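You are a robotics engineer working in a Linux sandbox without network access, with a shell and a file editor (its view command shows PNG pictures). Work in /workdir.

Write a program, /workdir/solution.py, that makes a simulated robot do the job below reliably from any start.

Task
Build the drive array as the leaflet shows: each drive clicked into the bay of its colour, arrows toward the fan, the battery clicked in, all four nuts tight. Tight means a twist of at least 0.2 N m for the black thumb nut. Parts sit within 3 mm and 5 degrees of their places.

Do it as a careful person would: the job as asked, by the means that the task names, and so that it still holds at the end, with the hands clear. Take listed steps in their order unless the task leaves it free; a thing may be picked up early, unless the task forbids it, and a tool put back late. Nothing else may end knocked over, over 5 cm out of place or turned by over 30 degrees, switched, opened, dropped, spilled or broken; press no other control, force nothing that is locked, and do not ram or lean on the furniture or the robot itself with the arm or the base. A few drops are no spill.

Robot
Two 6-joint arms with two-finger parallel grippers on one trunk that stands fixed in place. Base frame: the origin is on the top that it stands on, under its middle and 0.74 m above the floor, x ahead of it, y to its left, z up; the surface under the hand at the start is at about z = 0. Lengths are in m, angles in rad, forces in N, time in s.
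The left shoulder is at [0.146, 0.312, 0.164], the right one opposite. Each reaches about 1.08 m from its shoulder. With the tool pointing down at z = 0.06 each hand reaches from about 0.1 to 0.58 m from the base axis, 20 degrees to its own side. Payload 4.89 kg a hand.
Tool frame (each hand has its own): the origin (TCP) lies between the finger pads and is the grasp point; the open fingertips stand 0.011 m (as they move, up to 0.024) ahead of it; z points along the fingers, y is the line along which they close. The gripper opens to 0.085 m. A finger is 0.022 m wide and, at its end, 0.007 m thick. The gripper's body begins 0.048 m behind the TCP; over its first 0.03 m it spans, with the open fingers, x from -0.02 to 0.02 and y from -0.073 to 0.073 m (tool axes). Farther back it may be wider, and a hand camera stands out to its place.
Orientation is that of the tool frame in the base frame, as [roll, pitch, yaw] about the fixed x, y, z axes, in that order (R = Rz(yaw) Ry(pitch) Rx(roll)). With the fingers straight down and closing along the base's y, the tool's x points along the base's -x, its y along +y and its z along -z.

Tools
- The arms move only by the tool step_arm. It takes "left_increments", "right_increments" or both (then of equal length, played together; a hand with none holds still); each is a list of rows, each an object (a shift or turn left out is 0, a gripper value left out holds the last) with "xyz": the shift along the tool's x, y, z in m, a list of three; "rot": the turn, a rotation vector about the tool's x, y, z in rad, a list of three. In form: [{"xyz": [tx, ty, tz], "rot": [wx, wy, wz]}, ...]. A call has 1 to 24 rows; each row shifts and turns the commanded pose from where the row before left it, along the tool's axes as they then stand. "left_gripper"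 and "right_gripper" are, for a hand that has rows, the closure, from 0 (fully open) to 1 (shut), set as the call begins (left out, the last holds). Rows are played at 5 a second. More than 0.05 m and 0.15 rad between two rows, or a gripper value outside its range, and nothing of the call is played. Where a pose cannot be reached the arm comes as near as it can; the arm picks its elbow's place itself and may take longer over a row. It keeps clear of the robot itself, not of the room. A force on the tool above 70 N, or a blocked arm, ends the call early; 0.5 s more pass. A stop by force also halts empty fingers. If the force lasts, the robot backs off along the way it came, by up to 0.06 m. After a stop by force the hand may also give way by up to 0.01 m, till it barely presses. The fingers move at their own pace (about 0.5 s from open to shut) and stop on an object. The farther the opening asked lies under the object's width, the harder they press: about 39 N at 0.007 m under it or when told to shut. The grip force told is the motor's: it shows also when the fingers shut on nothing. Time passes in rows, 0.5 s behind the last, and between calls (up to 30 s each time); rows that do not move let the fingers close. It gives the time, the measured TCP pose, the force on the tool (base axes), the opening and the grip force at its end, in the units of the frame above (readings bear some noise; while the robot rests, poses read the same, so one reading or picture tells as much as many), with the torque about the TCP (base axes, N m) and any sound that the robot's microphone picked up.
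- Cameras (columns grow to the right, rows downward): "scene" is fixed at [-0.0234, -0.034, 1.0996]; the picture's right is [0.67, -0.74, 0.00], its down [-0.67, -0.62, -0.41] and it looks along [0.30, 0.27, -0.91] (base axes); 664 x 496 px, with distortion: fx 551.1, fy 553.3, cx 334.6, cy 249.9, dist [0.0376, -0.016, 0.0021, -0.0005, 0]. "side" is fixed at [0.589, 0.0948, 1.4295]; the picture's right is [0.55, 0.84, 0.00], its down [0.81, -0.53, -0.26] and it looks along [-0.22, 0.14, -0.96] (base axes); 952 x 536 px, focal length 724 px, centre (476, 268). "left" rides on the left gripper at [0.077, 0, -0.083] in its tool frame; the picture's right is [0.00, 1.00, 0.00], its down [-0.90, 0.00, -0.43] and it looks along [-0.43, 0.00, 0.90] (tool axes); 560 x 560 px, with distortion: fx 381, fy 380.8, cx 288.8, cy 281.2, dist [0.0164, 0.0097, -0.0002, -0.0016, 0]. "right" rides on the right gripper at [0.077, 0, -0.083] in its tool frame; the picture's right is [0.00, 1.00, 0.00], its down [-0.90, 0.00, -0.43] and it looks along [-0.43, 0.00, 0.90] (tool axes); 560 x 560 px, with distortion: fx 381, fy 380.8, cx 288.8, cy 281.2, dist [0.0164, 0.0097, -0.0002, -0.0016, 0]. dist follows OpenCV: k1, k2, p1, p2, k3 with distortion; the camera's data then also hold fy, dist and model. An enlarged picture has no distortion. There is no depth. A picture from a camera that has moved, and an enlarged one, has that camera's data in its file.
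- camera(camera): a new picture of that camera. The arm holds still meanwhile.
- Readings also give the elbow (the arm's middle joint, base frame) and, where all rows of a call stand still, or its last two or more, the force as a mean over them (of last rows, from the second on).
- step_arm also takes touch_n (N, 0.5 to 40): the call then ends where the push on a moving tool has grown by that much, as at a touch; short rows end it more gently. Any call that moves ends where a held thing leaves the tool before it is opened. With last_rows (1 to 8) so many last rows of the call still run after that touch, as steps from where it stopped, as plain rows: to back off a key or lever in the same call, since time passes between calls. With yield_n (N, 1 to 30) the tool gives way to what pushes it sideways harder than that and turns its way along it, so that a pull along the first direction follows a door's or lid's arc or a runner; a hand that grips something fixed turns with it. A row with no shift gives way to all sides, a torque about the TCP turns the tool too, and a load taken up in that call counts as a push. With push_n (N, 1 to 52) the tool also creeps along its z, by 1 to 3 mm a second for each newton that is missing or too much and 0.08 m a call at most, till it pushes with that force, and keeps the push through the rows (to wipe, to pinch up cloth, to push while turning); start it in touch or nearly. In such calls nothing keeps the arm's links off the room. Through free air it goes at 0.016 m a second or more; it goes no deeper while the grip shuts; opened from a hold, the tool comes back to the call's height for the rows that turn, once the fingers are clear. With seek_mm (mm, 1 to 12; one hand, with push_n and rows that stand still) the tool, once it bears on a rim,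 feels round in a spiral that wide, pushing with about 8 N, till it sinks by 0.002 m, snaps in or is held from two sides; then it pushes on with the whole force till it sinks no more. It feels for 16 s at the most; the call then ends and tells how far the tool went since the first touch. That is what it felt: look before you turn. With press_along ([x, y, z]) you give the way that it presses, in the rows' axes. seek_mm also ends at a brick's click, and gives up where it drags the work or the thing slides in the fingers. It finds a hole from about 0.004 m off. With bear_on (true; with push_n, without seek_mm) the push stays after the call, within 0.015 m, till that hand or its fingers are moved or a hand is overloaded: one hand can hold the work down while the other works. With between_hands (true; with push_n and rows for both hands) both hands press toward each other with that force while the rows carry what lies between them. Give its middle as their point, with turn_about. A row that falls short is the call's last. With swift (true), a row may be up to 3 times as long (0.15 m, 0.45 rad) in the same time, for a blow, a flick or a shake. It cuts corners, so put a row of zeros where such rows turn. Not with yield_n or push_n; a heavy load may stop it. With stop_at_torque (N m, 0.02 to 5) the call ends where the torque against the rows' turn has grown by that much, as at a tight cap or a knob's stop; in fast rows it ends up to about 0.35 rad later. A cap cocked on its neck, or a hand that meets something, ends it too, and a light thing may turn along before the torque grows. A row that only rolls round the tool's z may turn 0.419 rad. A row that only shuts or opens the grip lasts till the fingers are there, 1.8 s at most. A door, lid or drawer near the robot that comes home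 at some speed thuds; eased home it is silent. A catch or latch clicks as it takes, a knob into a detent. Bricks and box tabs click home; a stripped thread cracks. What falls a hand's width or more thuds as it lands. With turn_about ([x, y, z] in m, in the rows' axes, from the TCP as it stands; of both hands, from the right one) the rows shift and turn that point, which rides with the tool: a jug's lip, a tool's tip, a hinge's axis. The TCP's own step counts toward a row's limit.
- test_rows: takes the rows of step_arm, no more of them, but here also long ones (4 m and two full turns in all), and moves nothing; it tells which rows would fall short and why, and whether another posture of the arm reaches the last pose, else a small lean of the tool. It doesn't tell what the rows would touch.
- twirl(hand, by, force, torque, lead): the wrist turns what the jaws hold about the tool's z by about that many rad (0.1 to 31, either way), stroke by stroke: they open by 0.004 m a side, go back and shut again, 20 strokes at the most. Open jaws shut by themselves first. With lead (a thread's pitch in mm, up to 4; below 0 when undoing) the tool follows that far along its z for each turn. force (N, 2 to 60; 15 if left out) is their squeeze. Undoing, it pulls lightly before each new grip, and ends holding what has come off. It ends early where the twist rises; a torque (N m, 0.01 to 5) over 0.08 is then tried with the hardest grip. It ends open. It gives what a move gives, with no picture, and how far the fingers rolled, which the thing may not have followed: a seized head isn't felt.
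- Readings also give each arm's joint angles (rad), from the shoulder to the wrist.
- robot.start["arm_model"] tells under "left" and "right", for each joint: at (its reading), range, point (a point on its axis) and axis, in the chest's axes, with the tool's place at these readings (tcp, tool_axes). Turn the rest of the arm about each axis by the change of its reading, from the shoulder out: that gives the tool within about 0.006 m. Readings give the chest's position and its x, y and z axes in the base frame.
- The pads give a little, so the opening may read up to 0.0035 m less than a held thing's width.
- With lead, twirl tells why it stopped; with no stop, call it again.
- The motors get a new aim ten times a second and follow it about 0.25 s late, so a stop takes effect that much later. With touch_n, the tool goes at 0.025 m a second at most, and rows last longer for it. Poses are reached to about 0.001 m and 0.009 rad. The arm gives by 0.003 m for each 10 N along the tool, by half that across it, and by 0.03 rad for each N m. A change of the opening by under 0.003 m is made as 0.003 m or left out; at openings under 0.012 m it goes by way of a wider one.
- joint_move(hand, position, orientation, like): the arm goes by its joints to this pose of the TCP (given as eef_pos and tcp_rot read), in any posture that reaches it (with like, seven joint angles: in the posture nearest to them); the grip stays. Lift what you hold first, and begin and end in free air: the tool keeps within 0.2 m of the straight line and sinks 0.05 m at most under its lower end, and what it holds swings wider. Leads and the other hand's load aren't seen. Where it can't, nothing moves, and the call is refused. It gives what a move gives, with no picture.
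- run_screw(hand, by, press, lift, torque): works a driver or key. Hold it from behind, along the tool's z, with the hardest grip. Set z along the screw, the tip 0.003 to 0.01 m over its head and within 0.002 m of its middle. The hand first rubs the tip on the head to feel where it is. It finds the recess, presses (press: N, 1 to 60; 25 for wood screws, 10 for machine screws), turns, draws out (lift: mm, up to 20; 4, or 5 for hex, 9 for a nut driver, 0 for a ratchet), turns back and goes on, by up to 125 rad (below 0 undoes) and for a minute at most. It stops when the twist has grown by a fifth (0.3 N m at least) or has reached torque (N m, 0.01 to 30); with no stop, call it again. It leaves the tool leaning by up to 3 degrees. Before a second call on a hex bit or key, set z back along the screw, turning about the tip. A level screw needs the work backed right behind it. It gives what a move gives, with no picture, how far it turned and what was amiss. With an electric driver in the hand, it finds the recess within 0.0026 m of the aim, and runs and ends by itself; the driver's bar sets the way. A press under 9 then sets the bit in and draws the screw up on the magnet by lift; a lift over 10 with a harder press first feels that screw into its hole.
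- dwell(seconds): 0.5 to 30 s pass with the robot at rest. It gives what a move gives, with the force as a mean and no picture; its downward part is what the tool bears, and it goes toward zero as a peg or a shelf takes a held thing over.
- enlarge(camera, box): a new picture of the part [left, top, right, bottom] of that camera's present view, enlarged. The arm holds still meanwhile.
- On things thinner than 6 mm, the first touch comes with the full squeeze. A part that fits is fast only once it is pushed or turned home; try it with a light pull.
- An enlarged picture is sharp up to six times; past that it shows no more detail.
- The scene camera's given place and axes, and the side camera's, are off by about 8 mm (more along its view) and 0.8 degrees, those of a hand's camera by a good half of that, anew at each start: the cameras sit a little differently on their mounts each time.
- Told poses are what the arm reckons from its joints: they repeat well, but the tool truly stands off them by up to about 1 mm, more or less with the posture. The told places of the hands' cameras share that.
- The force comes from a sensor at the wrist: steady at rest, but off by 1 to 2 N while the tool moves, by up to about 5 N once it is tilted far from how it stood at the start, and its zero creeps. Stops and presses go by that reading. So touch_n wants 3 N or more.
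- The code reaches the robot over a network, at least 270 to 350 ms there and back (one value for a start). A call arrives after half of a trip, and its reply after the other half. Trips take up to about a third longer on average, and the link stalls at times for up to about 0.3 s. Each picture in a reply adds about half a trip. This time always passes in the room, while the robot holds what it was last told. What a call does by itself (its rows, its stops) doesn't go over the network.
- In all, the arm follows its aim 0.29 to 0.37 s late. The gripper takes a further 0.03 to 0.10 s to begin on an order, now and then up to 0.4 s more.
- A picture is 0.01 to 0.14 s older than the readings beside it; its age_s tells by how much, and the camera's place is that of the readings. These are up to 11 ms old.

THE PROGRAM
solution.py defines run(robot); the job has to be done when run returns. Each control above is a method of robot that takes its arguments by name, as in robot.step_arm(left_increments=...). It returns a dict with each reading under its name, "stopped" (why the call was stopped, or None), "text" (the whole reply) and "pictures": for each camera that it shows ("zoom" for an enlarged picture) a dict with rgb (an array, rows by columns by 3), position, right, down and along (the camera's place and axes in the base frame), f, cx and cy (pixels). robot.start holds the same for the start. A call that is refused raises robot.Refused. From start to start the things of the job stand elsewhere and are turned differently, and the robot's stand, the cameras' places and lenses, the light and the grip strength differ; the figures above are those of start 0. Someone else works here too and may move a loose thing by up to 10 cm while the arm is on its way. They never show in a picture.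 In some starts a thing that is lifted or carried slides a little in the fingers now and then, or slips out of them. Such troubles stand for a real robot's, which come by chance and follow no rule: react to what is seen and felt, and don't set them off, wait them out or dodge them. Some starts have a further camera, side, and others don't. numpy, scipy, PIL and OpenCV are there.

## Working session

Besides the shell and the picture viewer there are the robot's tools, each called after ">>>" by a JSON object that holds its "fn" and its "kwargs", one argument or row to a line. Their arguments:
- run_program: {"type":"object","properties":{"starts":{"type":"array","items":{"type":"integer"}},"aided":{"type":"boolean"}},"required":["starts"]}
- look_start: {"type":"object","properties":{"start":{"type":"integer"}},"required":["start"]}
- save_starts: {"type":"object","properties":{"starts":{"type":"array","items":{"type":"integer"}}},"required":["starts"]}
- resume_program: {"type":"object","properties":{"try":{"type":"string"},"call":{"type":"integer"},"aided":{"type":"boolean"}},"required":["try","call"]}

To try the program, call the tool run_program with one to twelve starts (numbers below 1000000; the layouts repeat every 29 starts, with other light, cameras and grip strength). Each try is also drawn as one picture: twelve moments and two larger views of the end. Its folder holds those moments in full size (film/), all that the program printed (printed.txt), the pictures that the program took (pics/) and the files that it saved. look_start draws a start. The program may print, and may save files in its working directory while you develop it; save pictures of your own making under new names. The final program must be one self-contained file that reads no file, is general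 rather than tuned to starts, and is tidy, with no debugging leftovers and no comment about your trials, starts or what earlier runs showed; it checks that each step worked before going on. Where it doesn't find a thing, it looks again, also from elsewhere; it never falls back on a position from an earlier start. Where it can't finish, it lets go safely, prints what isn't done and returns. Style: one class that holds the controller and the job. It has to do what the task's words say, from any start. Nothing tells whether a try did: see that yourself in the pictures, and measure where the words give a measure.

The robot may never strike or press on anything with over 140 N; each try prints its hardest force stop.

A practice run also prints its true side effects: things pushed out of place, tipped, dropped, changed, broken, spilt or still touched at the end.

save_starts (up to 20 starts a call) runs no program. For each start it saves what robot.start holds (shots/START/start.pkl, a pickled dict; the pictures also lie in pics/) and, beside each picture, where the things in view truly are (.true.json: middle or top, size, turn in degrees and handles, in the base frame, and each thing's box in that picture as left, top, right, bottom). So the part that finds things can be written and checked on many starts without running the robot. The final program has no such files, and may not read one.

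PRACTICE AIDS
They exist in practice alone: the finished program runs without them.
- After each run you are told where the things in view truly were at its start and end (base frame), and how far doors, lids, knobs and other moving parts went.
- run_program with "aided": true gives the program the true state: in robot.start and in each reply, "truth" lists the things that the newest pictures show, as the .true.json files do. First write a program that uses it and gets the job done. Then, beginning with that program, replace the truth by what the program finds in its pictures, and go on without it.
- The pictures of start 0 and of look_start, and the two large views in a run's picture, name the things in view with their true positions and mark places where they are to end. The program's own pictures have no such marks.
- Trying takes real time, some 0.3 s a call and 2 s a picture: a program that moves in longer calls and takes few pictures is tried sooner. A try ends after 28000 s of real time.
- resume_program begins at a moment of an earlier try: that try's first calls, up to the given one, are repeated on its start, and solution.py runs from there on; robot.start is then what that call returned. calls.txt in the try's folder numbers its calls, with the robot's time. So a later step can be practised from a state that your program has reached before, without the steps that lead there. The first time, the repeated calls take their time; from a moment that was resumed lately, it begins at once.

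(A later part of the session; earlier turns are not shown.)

>>> {"fn": "run_program", "kwargs": {
  "starts": [1,14,4,15],
  "aided": true
}}

```text
start 1: the program ran to its end; ended at 74 s after 64 calls; force stops 0; side effects: none; picture: runs/006_start1/film.png
truly, at the start (base frame, m): black fan cassette middle [0.375, -0.105, 0.058], turned -90.0 degrees; white dust filter middle [0.375, -0.165, 0.062], turned -90.0 degrees; silver top plate middle [0.378, 0.09, 0.029], turned -90.0 degrees; silver sleeve middle [0.195, -0.1, 0.052], turned -90.0 degrees; silver sleeve middle [0.195, -0.155, 0.052], turned -90.0 degrees; silver sleeve middle [0.26, -0.1, 0.052], turned -90.0 degrees; silver sleeve middle [0.26, -0.155, 0.052], turned -90.0 degrees; red drive middle [0.24, 0.35, 0.061], turned -90.0 degrees; yellow drive middle [0.24, 0.27, 0.061], turned -90.0 degrees; green drive middle [0.24, 0.39, 0.061], turned -90.0 degrees; blue drive middle [0.24, 0.31, 0.061], turned -90.0 degrees; orange battery middle [0.349, 0.346, 0.045], turned 162.0 degrees; black thumb nut middle [0.098, -0.119, 0.008], turned -149.0 degrees; black thumb nut middle [0.423, -0.229, 0.017], turned 137.0 degrees; black thumb nut middle [0.241, -0.228, 0.017], turned -116.0 degrees; black thumb nut middle [0.303, -0.238, 0.017], turned -73.0 degrees
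truly, at the end (base frame, m): black fan cassette middle [0.375, -0.105, 0.058], turned -90.0 degrees; white dust filter middle [0.375, -0.165, 0.062], turned -90.0 degrees; silver top plate middle [0.378, 0.09, 0.029], turned -90.0 degrees; silver sleeve middle [0.195, -0.1, 0.052], turned -90.0 degrees; silver sleeve middle [0.195, -0.155, 0.052], turned -90.0 degrees; silver sleeve middle [0.26, -0.1, 0.052], turned -90.0 degrees; silver sleeve middle [0.26, -0.155, 0.052], turned -90.0 degrees; red drive middle [0.24, 0.35, 0.061], turned -90.0 degrees; yellow drive middle [0.24, 0.27, 0.061], turned -90.0 degrees; green drive middle [0.24, 0.39, 0.061], turned -90.0 degrees; blue drive middle [0.24, 0.31, 0.061], turned -90.0 degrees; orange battery middle [0.349, 0.346, 0.045], turned 162.0 degrees; black thumb nut middle [0.098, -0.119, 0.008], turned -149.0 degrees; black thumb nut middle [0.423, -0.229, 0.017], turned 137.0 degrees; black thumb nut middle [0.241, -0.228, 0.017], turned -116.0 degrees; black thumb nut middle [0.303, -0.238, 0.017], turned -73.0 degrees
0.016]}, {'name': 'black thumb nut', 'centre': [0.423, -0.229, 0.017], 'size': [0.027, 0.027, 0.016], 'yaw': 137.0, 'tilt': 0, 'foot_top_z': [0.009, 0.025]}, {'name': 'black thumb nut', 'centre': [0.241, -0.228, 0.017], 'size': [0.027, 0.027, 0.016], 'yaw': -116.0, 'tilt': 0, 'foot_top_z': [0.009, 0.025]}, {'name': 'black thumb nut', 'centre': [0.303, -0.238, 0.017], 'size': [0.027, 0.027, 0.016], 'yaw': -73.0, 'tilt': 0, 'foot_top_z': [0.009, 0.025]}]}
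 left t 10.7 [0.2521, 0.1103, 0.2296] [3.138, 0.002, -3.14] F [0.2, -0.6, -0.1] T [0.1, 0.03, 0.0] gap 0.0853 0.0 []
 left t 13.7 [0.2251, 0.1105, 0.3605] [3.138, 0.002, -3.14] F [0.2, -0.1, -0.1] T [0.02, 0.03, -0.03] gap 0.0853 0.0 []
 left t 16.9 [0.3399, 0.1105, 0.2313] [3.14, -0.449, 3.14] F [0.4, -0.3, 0.2] T [-0.01, 0.04, -0.05] gap 0.0853 0.0 []
 left t 20.1 [0.2856, 0.1958, 0.2352] [-2.746, -0.199, 3.14] F [0.7, -0.6, 0.6] T [0.11, 0.07, -0.06] gap 0.0853 0.0 []
 left t 23.7 [0.2848, 0.0241, 0.2352] [2.744, -0.199, 3.138] F [0.4, -0.1, -0.2] T [0.0, 0.04, 0.01] gap 0.0853 0.2 []
 left t 28.1 [0.2516, 0.1649, 0.2519] [-3.142, -0.197, -1.943] F [0.4, -0.3, 0.0] T [0.05, 0.06, -0.03] gap 0.0853 0.1 []
 left t 33.8 [0.2615, 0.0607, 0.2523] [-3.141, -0.204, 2.145] F [0.1, 0.1, -0.4] T [-0.01, 0.02, -0.02] gap 0.0853 0.1 []
 left t 37.8 [0.2884, 0.11, 0.252] [3.136, -0.201, -3.14] F [0.0, -0.5, 0.0] T [0.04, -0.01, -0.04] gap 0.0853 0.1 []
 left t 41.8 [0.4203, 0.45, 0.3604] [3.138, -0.003, 3.141] F [-0.3, -0.9, -0.3] T [0.13, -0.05, 0.0] gap 0.0853 0.1 []
 right t 45.8 [0.2514, 0.1104, 0.2296] [-3.142, 0.0, -3.138] F [-0.2, 0.2, 0.1] T [-0.04, -0.03, 0.01] gap 0.0853 0.0 []
 right t 48.8 [0.225, 0.1102, 0.3608] [-3.142, 0.0, -3.138] F [-0.3, 0.2, 0.1] T [-0.04, -0.06, 0.0] gap 0.0853 0.1 []
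 right t 51.9 [0.3399, 0.1098, 0.2313] [-3.14, -0.452, 3.141] F [-2.0, -0.3, 0.5] T [0.0, -0.31, -0.01] gap 0.0853 0.0 []
 right t 55.2 [0.2851, 0.1958, 0.2355] [-2.744, -0.202, 3.141] F [-1.3, -0.2, 1.6] T [0.12, -0.21, 0.11] gap 0.0853 0.1 []
 right t 58.7 [0.2849, 0.0244, 0.2353] [2.745, -0.195, 3.14] F [0.0, 0.4, -1.0] T [0.0, 0.01, 0.01] gap 0.0853 0.0 []
 right t 63.1 [0.2513, 0.1648, 0.2525] [-3.138, -0.2, -1.946] F [-0.3, -0.1, 1.1] T [0.02, -0.07, 0.03] gap 0.0853 0.0 []
 right t 67.1 [0.1953, 0.1578, 0.2524] [3.138, -0.202, -0.944] F [0.1, -0.1, 0.2] T [0.02, 0.03, 0.01] gap 0.0853 0.0 []
 right t 72.7 [0.289, 0.1101, 0.2526] [-3.14, -0.202, 3.14] F [-1.0, 0.2, 0.2] T [-0.05, -0.15, 0.02] gap 0.0853 0.0 []

start 14: the program ran to its end; ended at 73 s after 64 calls; force stops 0; side effects: none; picture: runs/006_start14/film.png
truly, at the start (base frame, m): black fan cassette middle [0.425, -0.005, 0.058], turned -90.0 degrees; white dust filter middle [0.425, -0.065, 0.062], turned -90.0 degrees; silver top plate middle [0.428, 0.19, 0.029], turned -90.0 degrees; silver sleeve middle [0.245, 0.0, 0.052], turned -90.0 degrees; silver sleeve middle [0.245, -0.055, 0.052], turned -90.0 degrees; silver sleeve middle [0.31, 0.0, 0.052], turned -90.0 degrees; silver sleeve middle [0.31, -0.055, 0.052], turned -90.0 degrees; red drive middle [0.29, 0.45, 0.061], turned -90.0 degrees; yellow drive middle [0.29, 0.37, 0.061], turned -90.0 degrees; green drive middle [0.29, 0.49, 0.061], turned -90.0 degrees; blue drive middle [0.29, 0.41, 0.061], turned -90.0 degrees; orange battery middle [0.468, 0.376, 0.045], turned -102.0 degrees; black thumb nut middle [0.119, -0.064, 0.008], turned -35.0 degrees; black thumb nut middle [0.159, -0.13, 0.008],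 turned -52.0 degrees; black thumb nut middle [0.182, -0.007, 0.008], turned 120.0 degrees; black thumb nut middle [0.448, -0.16, 0.012], turned 96.0 degrees
truly, at the end (base frame, m): black fan cassette middle [0.425, -0.005, 0.058], turned -90.0 degrees; white dust filter middle [0.425, -0.065, 0.062], turned -90.0 degrees; silver top plate middle [0.428, 0.19, 0.029], turned -90.0 degrees; silver sleeve middle [0.245, 0.0, 0.052], turned -90.0 degrees; silver sleeve middle [0.245, -0.055, 0.052], turned -90.0 degrees; silver sleeve middle [0.31, 0.0, 0.052], turned -90.0 degrees; silver sleeve middle [0.31, -0.055, 0.052], turned -90.0 degrees; red drive middle [0.29, 0.45, 0.061], turned -90.0 degrees; yellow drive middle [0.29, 0.37, 0.061], turned -90.0 degrees; green drive middle [0.29, 0.49, 0.061], turned -90.0 degrees; blue drive middle [0.29, 0.41, 0.061], turned -90.0 degrees; orange battery middle [0.468, 0.376, 0.045], turned -102.0 degrees; black thumb nut middle [0.119, -0.064, 0.008], turned -35.0 degrees; black thumb nut middle [0.159, -0.13, 0.008], turned -52.0 degrees; black thumb nut middle [0.182, -0.007, 0.008], turned 120.0 degrees; black thumb nut middle [0.448, -0.16, 0.012], turned 96.0 degrees
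_z': [0.0, 0.016]}, {'name': 'black thumb nut', 'centre': [0.182, -0.007, 0.008], 'size': [0.027, 0.027, 0.016], 'yaw': 120.0, 'tilt': 0, 'foot_top_z': [0.0, 0.016]}, {'name': 'black thumb nut', 'centre': [0.448, -0.16, 0.012], 'size': [0.027, 0.027, 0.016], 'yaw': 96.0, 'tilt': 39, 'foot_top_z': [-0.004, 0.027]}]}
 left t 10.8 [0.3021, 0.2104, 0.2298] [3.14, 0.0, -3.141] F [-0.1, -0.1, 0.7] T [0.02, 0.0, 0.01] gap 0.0853 0.0 []
 left t 13.8 [0.2754, 0.2104, 0.3612] [3.14, -0.002, -3.141] F [0.0, -0.2, -0.4] T [0.03, 0.0, 0.0] gap 0.0853 0.0 []
 left t 17.0 [0.3901, 0.2105, 0.231] [3.14, -0.448, 3.14] F [0.4, -0.4, 1.6] T [0.07, -0.03, -0.04] gap 0.0853 0.2 []
 left t 20.1 [0.3356, 0.2961, 0.2356] [-2.744, -0.201, -3.14] F [-0.1, 0.8, 0.7] T [-0.01, -0.03, 0.03] gap 0.0853 0.1 []
 left t 23.7 [0.3357, 0.1246, 0.2355] [2.74, -0.199, 3.138] F [-0.2, -1.2, 0.2] T [0.11, -0.02, -0.07] gap 0.0853 0.1 []
 left t 28.2 [0.3015, 0.2648, 0.2526] [3.14, -0.196, -1.938] F [-0.1, -0.3, 0.8] T [0.07, -0.03, 0.0] gap 0.0853 0.1 []
 left t 33.8 [0.3118, 0.1606, 0.2526] [3.141, -0.204, 2.143] F [0.2, -0.7, -0.4] T [0.1, 0.04, -0.01] gap 0.0853 0.1 []
 left t 37.9 [0.3389, 0.21, 0.2523] [3.142, -0.203, 3.142] F [-0.2, -0.4, 0.1] T [0.06, -0.02, -0.02] gap 0.0853 0.0 []
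 left t 41.4 [0.4201, 0.4503, 0.361] [-3.141, 0.0, -3.142] F [-0.1, 0.2, -0.1] T [-0.03, -0.02, 0.0] gap 0.0853 0.2 []
 right t 45.8 [0.3014, 0.2109, 0.2299] [3.142, 0.0, 3.142] F [0.0, -0.4, -0.1] T [0.07, -0.01, 0.01] gap 0.0853 0.0 []
 right t 48.7 [0.2745, 0.2099, 0.3608] [3.142, 0.0, 3.142] F [0.0, 0.1, 0.0] T [-0.01, 0.01, -0.03] gap 0.0853 0.1 []
 right t 51.9 [0.3891, 0.2105, 0.2313] [-3.14, -0.452, 3.14] F [-0.4, -1.2, 0.4] T [0.07, -0.05, -0.08] gap 0.0853 0.1 []
 right t 54.4 [0.3505, 0.2708, 0.2349] [-2.858, -0.272, 3.135] F [-0.6, -1.5, 0.7] T [0.16, -0.07, -0.05] gap 0.0853 0.1 ['right hand out of reach, approached as far as the arm can: row 3 (row 3: the arm would meet the other arm; short by 0.004 m and 0.017 rad)']
 right t 57.8 [0.335, 0.1243, 0.2349] [2.746, -0.201, 3.135] F [0.2, 0.5, -0.5] T [-0.04, 0.03, 0.01] gap 0.0853 0.0 []
 right t 62.2 [0.3013, 0.265, 0.2516] [3.14, -0.201, -1.948] F [-0.3, -1.1, 0.0] T [0.12, -0.04, -0.01] gap 0.0853 0.0 []
 right t 66.1 [0.2457, 0.2584, 0.2524] [3.135, -0.201, -0.944] F [0.1, -0.3, 0.1] T [0.06, 0.01, 0.01] gap 0.0853 0.0 []
 right t 71.7 [0.3394, 0.2106, 0.2515] [-3.136, -0.203, 3.135] F [-0.1, -0.1, 0.1] T [-0.03, 0.0, -0.02] gap 0.0853 0.1 []

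start 4: the program ran to its end; ended at 75 s after 64 calls; force stops 0; side effects: none; picture: runs/006_start4/film.png
truly, at the start (base frame, m): black fan cassette middle [0.392, -0.304, 0.031], turned 163.0 degrees; white dust filter middle [0.375, -0.165, 0.062], turned -90.0 degrees; silver top plate middle [0.378, 0.09, 0.029], turned -90.0 degrees; silver sleeve middle [0.195, -0.1, 0.052], turned -90.0 degrees; silver sleeve middle [0.195, -0.155, 0.052], turned -90.0 degrees; silver sleeve middle [0.26, -0.1, 0.052], turned -90.0 degrees; silver sleeve middle [0.26, -0.155, 0.052], turned -90.0 degrees; red drive middle [0.24, 0.35, 0.061], turned -90.0 degrees; yellow drive middle [0.24, 0.27, 0.061], turned -90.0 degrees; green drive middle [0.24, 0.39, 0.061], turned -90.0 degrees; blue drive middle [0.24, 0.31, 0.061], turned -90.0 degrees; orange battery middle [0.334, 0.269, 0.045], turned -39.0 degrees; black thumb nut middle [0.019, -0.165, 0.008], turned 151.0 degrees; black thumb nut middle [0.296, -0.206, 0.017], turned -80.0 degrees; black thumb nut middle [0.107, -0.166, 0.008], turned -79.0 degrees; black thumb nut middle [0.113, -0.04, 0.008], turned 57.0 degrees
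truly, at the end (base frame, m): black fan cassette middle [0.392, -0.304, 0.031], turned 163.0 degrees; white dust filter middle [0.375, -0.165, 0.062], turned -90.0 degrees; silver top plate middle [0.378, 0.09, 0.029], turned -90.0 degrees; silver sleeve middle [0.195, -0.1, 0.052], turned -90.0 degrees; silver sleeve middle [0.195, -0.155, 0.052], turned -90.0 degrees; silver sleeve middle [0.26, -0.1, 0.052], turned -90.0 degrees; silver sleeve middle [0.26, -0.155, 0.052], turned -90.0 degrees; red drive middle [0.24, 0.35, 0.061], turned -90.0 degrees; yellow drive middle [0.24, 0.27, 0.061], turned -90.0 degrees; green drive middle [0.24, 0.39, 0.061], turned -90.0 degrees; blue drive middle [0.24, 0.31, 0.061], turned -90.0 degrees; orange battery middle [0.334, 0.269, 0.045], turned -39.0 degrees; black thumb nut middle [0.019, -0.165, 0.008], turned 151.0 degrees; black thumb nut middle [0.296, -0.206, 0.017], turned -80.0 degrees; black thumb nut middle [0.107, -0.166, 0.008], turned -79.0 degrees; black thumb nut middle [0.113, -0.04, 0.008], turned 57.0 degrees
0, 0.016]}, {'name': 'black thumb nut', 'centre': [0.296, -0.206, 0.017], 'size': [0.027, 0.027, 0.016], 'yaw': -80.0, 'tilt': 0, 'foot_top_z': [0.009, 0.025]}, {'name': 'black thumb nut', 'centre': [0.107, -0.166, 0.008], 'size': [0.027, 0.027, 0.016], 'yaw': -79.0, 'tilt': 0, 'foot_top_z': [0.0, 0.016]}, {'name': 'black thumb nut', 'centre': [0.113, -0.04, 0.008], 'size': [0.027, 0.027, 0.016], 'yaw': 57.0, 'tilt': 0, 'foot_top_z': [0.0, 0.016]}]}
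 left t 10.6 [0.2521, 0.11, 0.2297] [-3.14, 0.0, -3.14] F [-0.4, 0.1, 0.5] T [-0.01, -0.07, 0.0] gap 0.0853 0.1 []
 left t 13.7 [0.2249, 0.1102, 0.3608] [-3.14, 0.0, -3.14] F [-0.2, 0.2, -0.1] T [-0.02, -0.03, -0.04] gap 0.0853 0.1 []
 left t 17.0 [0.3399, 0.1099, 0.2309] [3.138, -0.447, 3.14] F [0.6, -2.8, 0.2] T [0.34, 0.05, -0.17] gap 0.0853 0.0 []
 left t 20.3 [0.2851, 0.1956, 0.2353] [-2.74, -0.199, -3.14] F [1.8, -1.7, 1.1] T [0.28, 0.16, -0.15] gap 0.0853 0.1 []
 left t 23.9 [0.2849, 0.0239, 0.2355] [2.74, -0.201, 3.14] F [-1.2, 0.4, 0.4] T [-0.06, -0.14, -0.07] gap 0.0853 0.0 []
 left t 28.3 [0.2513, 0.1649, 0.2516] [3.136, -0.199, -1.939] F [0.8, -1.0, 0.7] T [0.16, 0.09, -0.02] gap 0.0853 0.0 []
 left t 34.0 [0.2613, 0.0604, 0.2527] [3.14, -0.204, 2.143] F [-0.8, 0.2, -0.2] T [-0.04, -0.09, -0.03] gap 0.0853 0.2 []
 left t 38.1 [0.2885, 0.1101, 0.2522] [-3.14, -0.203, -3.142] F [0.4, -1.2, 0.5] T [0.15, 0.05, -0.03] gap 0.0853 0.1 []
 left t 42.2 [0.4196, 0.4497, 0.3609] [-3.14, -0.006, -3.14] F [-0.3, -0.7, 0.3] T [0.11, -0.05, -0.03] gap 0.0853 0.0 []
 right t 46.2 [0.251, 0.1094, 0.2295] [-3.142, 0.0, 3.142] F [0.3, -0.5, 0.4] T [0.07, 0.04, 0.0] gap 0.0853 0.1 []
 right t 49.2 [0.2251, 0.1096, 0.3611] [3.14, 0.0, 3.142] F [0.4, -0.1, -0.4] T [0.01, 0.04, 0.0] gap 0.0853 0.1 []
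 right t 52.5 [0.3398, 0.1098, 0.2316] [3.14, -0.45, 3.138] F [-0.1, -0.8, 0.7] T [0.1, -0.06, -0.06] gap 0.0853 0.1 []
 right t 55.7 [0.2853, 0.195, 0.2352] [-2.744, -0.201, -3.138] F [-0.4, -0.6, 0.6] T [0.12, -0.09, -0.03] gap 0.0853 0.1 []
 right t 59.5 [0.2847, 0.0241, 0.2355] [2.747, -0.197, 3.138] F [0.4, -0.6, -0.1] T [0.07, 0.06, 0.02] gap 0.0853 0.2 []
 right t 64.1 [0.2502, 0.1642, 0.2528] [-3.142, -0.195, -1.941] F [-0.3, -0.2, -0.1] T [0.0, -0.07, 0.01] gap 0.0853 0.0 []
 right t 68.1 [0.1944, 0.1575, 0.2527] [3.138, -0.201, -0.941] F [0.1, 0.1, 0.0] T [-0.01, -0.02, 0.01] gap 0.0853 0.1 []
 right t 73.8 [0.289, 0.1098, 0.2526] [-3.138, -0.202, 3.138] F [-0.2, -0.7, 0.4] T [0.09, -0.05, -0.02] gap 0.0853 0.1 []

start 15: the program ran to its end; ended at 80 s after 64 calls; force stops 0; side effects: none; picture: runs/006_start15/film.png
truly, at the start (base frame, m): black fan cassette middle [0.375, -0.055, 0.058], turned -90.0 degrees; white dust filter middle [0.375, -0.115, 0.062], turned -90.0 degrees; silver top plate middle [0.378, 0.14, 0.029], turned -90.0 degrees; silver sleeve middle [0.195, -0.05, 0.052], turned -90.0 degrees; silver sleeve middle [0.195, -0.105, 0.052], turned -90.0 degrees; silver sleeve middle [0.26, -0.05, 0.052], turned -90.0 degrees; silver sleeve middle [0.26, -0.105, 0.052], turned -90.0 degrees; red drive middle [0.24, 0.4, 0.061], turned -90.0 degrees; yellow drive middle [0.24, 0.32, 0.061], turned -90.0 degrees; green drive middle [0.24, 0.44, 0.061], turned -90.0 degrees; blue drive middle [0.24, 0.36, 0.061], turned -90.0 degrees; orange battery middle [0.36, 0.332, 0.045], turned -93.0 degrees; black thumb nut middle [0.327, -0.175, 0.017], turned -167.0 degrees; black thumb nut middle [0.394, -0.182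, 0.017], turned -34.0 degrees; black thumb nut middle [0.104, -0.094, 0.008], turned -98.0 degrees; black thumb nut middle [0.13, -0.092, 0.015], turned -73.0 degrees
truly, at the end (base frame, m): black fan cassette middle [0.375, -0.055, 0.058], turned -90.0 degrees; white dust filter middle [0.375, -0.115, 0.062], turned -90.0 degrees; silver top plate middle [0.378, 0.14, 0.029], turned -90.0 degrees; silver sleeve middle [0.195, -0.05, 0.052], turned -90.0 degrees; silver sleeve middle [0.195, -0.105, 0.052], turned -90.0 degrees; silver sleeve middle [0.26, -0.05, 0.052], turned -90.0 degrees; silver sleeve middle [0.26, -0.105, 0.052], turned -90.0 degrees; red drive middle [0.241, 0.4, 0.061], turned -90.0 degrees; yellow drive middle [0.24, 0.32, 0.061], turned -90.0 degrees; green drive middle [0.241, 0.44, 0.061], turned -90.0 degrees; blue drive middle [0.241, 0.36, 0.061], turned -90.0 degrees; orange battery middle [0.36, 0.332, 0.045], turned -93.0 degrees; black thumb nut middle [0.327, -0.175, 0.017], turned -167.0 degrees; black thumb nut middle [0.394, -0.182, 0.017], turned -34.0 degrees; black thumb nut middle [0.104, -0.094, 0.008], turned -98.0 degrees; black thumb nut middle [0.13, -0.092, 0.015], turned -73.0 degrees
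0.1 ['head pan, tilt: [0.478, 1.183]']
 left t 27.0 [0.2857, 0.0735, 0.2348] [2.742, -0.195, -3.138] F [1.0, 2.5, -0.6] T [-0.27, 0.16, 0.18] gap 0.0851 0.1 ['head pan, tilt: [0.478, 1.183]']
 left t 31.6 [0.2516, 0.2136, 0.252] [3.141, -0.195, -1.941] F [0.8, -0.7, 0.6] T [0.1, 0.12, -0.07] gap 0.0851 0.0 ['head pan, tilt: [0.478, 1.183]']
 left t 37.5 [0.2622, 0.1088, 0.2521] [3.138, -0.204, 2.143] F [0.3, 0.9, -0.3] T [-0.12, 0.05, 0.03] gap 0.0851 0.0 ['head pan, tilt: [0.478, 1.183]']
 left t 41.8 [0.2889, 0.159, 0.252] [3.142, -0.204, -3.138] F [0.0, -0.6, 0.7] T [0.08, -0.01, -0.05] gap 0.0851 0.0 ['head pan, tilt: [0.478, 1.183]']
 left t 45.8 [0.42, 0.4497, 0.3599] [3.14, 0.002, 3.141] F [0.5, 0.3, 0.9] T [-0.06, 0.07, -0.01] gap 0.0851 0.1 ['the left upper arm leant on something, up to 22 N', 'head pan, tilt: [0.478, 1.183]']
 right t 50.0 [0.2508, 0.1608, 0.2301] [-3.141, 0.0, -3.141] F [-0.3, -0.6, -0.4] T [0.08, -0.05, 0.02] gap 0.0851 0.1 ['the left upper arm leant on something, up to 19 N', 'head pan, tilt: [0.478, 1.183]']
 right t 53.2 [0.2245, 0.1603, 0.361] [-3.141, 0.0, -3.141] F [-0.1, 0.3, -0.3] T [-0.04, -0.01, 0.01] gap 0.0851 0.0 ['the left upper arm leant on something, up to 10 N', 'head pan, tilt: [0.478, 1.183]']
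 right t 56.6 [0.3397, 0.1602, 0.232] [3.14, -0.45, 3.138] F [-0.8, 0.3, 1.1] T [0.01, -0.17, 0.03] gap 0.0851 0.1 ['the left upper arm leant on something, up to 10 N', 'head pan, tilt: [0.478, 1.183]']
 right t 60.1 [0.2853, 0.2461, 0.2357] [-2.744, -0.199, 3.138] F [0.6, 0.4, 1.2] T [0.02, 0.02, -0.01] gap 0.0851 0.0 ['the left upper arm leant on something, up to 16 N', 'head pan, tilt: [0.478, 1.183]']
 right t 64.0 [0.2853, 0.0747, 0.2351] [2.742, -0.2, -3.14] F [-0.8, -0.3, -1.0] T [0.09, -0.05, -0.04] gap 0.0851 0.0 ['the left upper arm leant on something, up to 13 N', 'head pan, tilt: [0.478, 1.183]']
 right t 68.7 [0.2511, 0.2149, 0.2525] [3.14, -0.204, -1.941] F [0.1, -0.2, 0.7] T [0.04, -0.01, 0.0] gap 0.0851 0.0 ['the left upper arm leant on something, up to 14 N', 'head pan, tilt: [0.478, 1.183]']
 right t 72.9 [0.1954, 0.2084, 0.2533] [-3.138, -0.201, -0.946] F [-0.2, 0.0, -0.3] T [-0.01, -0.05, 0.01] gap 0.0851 0.1 ['the left upper arm leant on something, up to 12 N', 'head pan, tilt: [0.478, 1.183]']
 right t 78.9 [0.2886, 0.1598, 0.2523] [-3.141, -0.199, 3.141] F [-0.1, 0.2, 0.7] T [-0.02, -0.02, 0.02] gap 0.0851 0.0 ['the left upper arm leant on something, up to 11 N', 'head pan, tilt: [0.478, 1.183]']
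```

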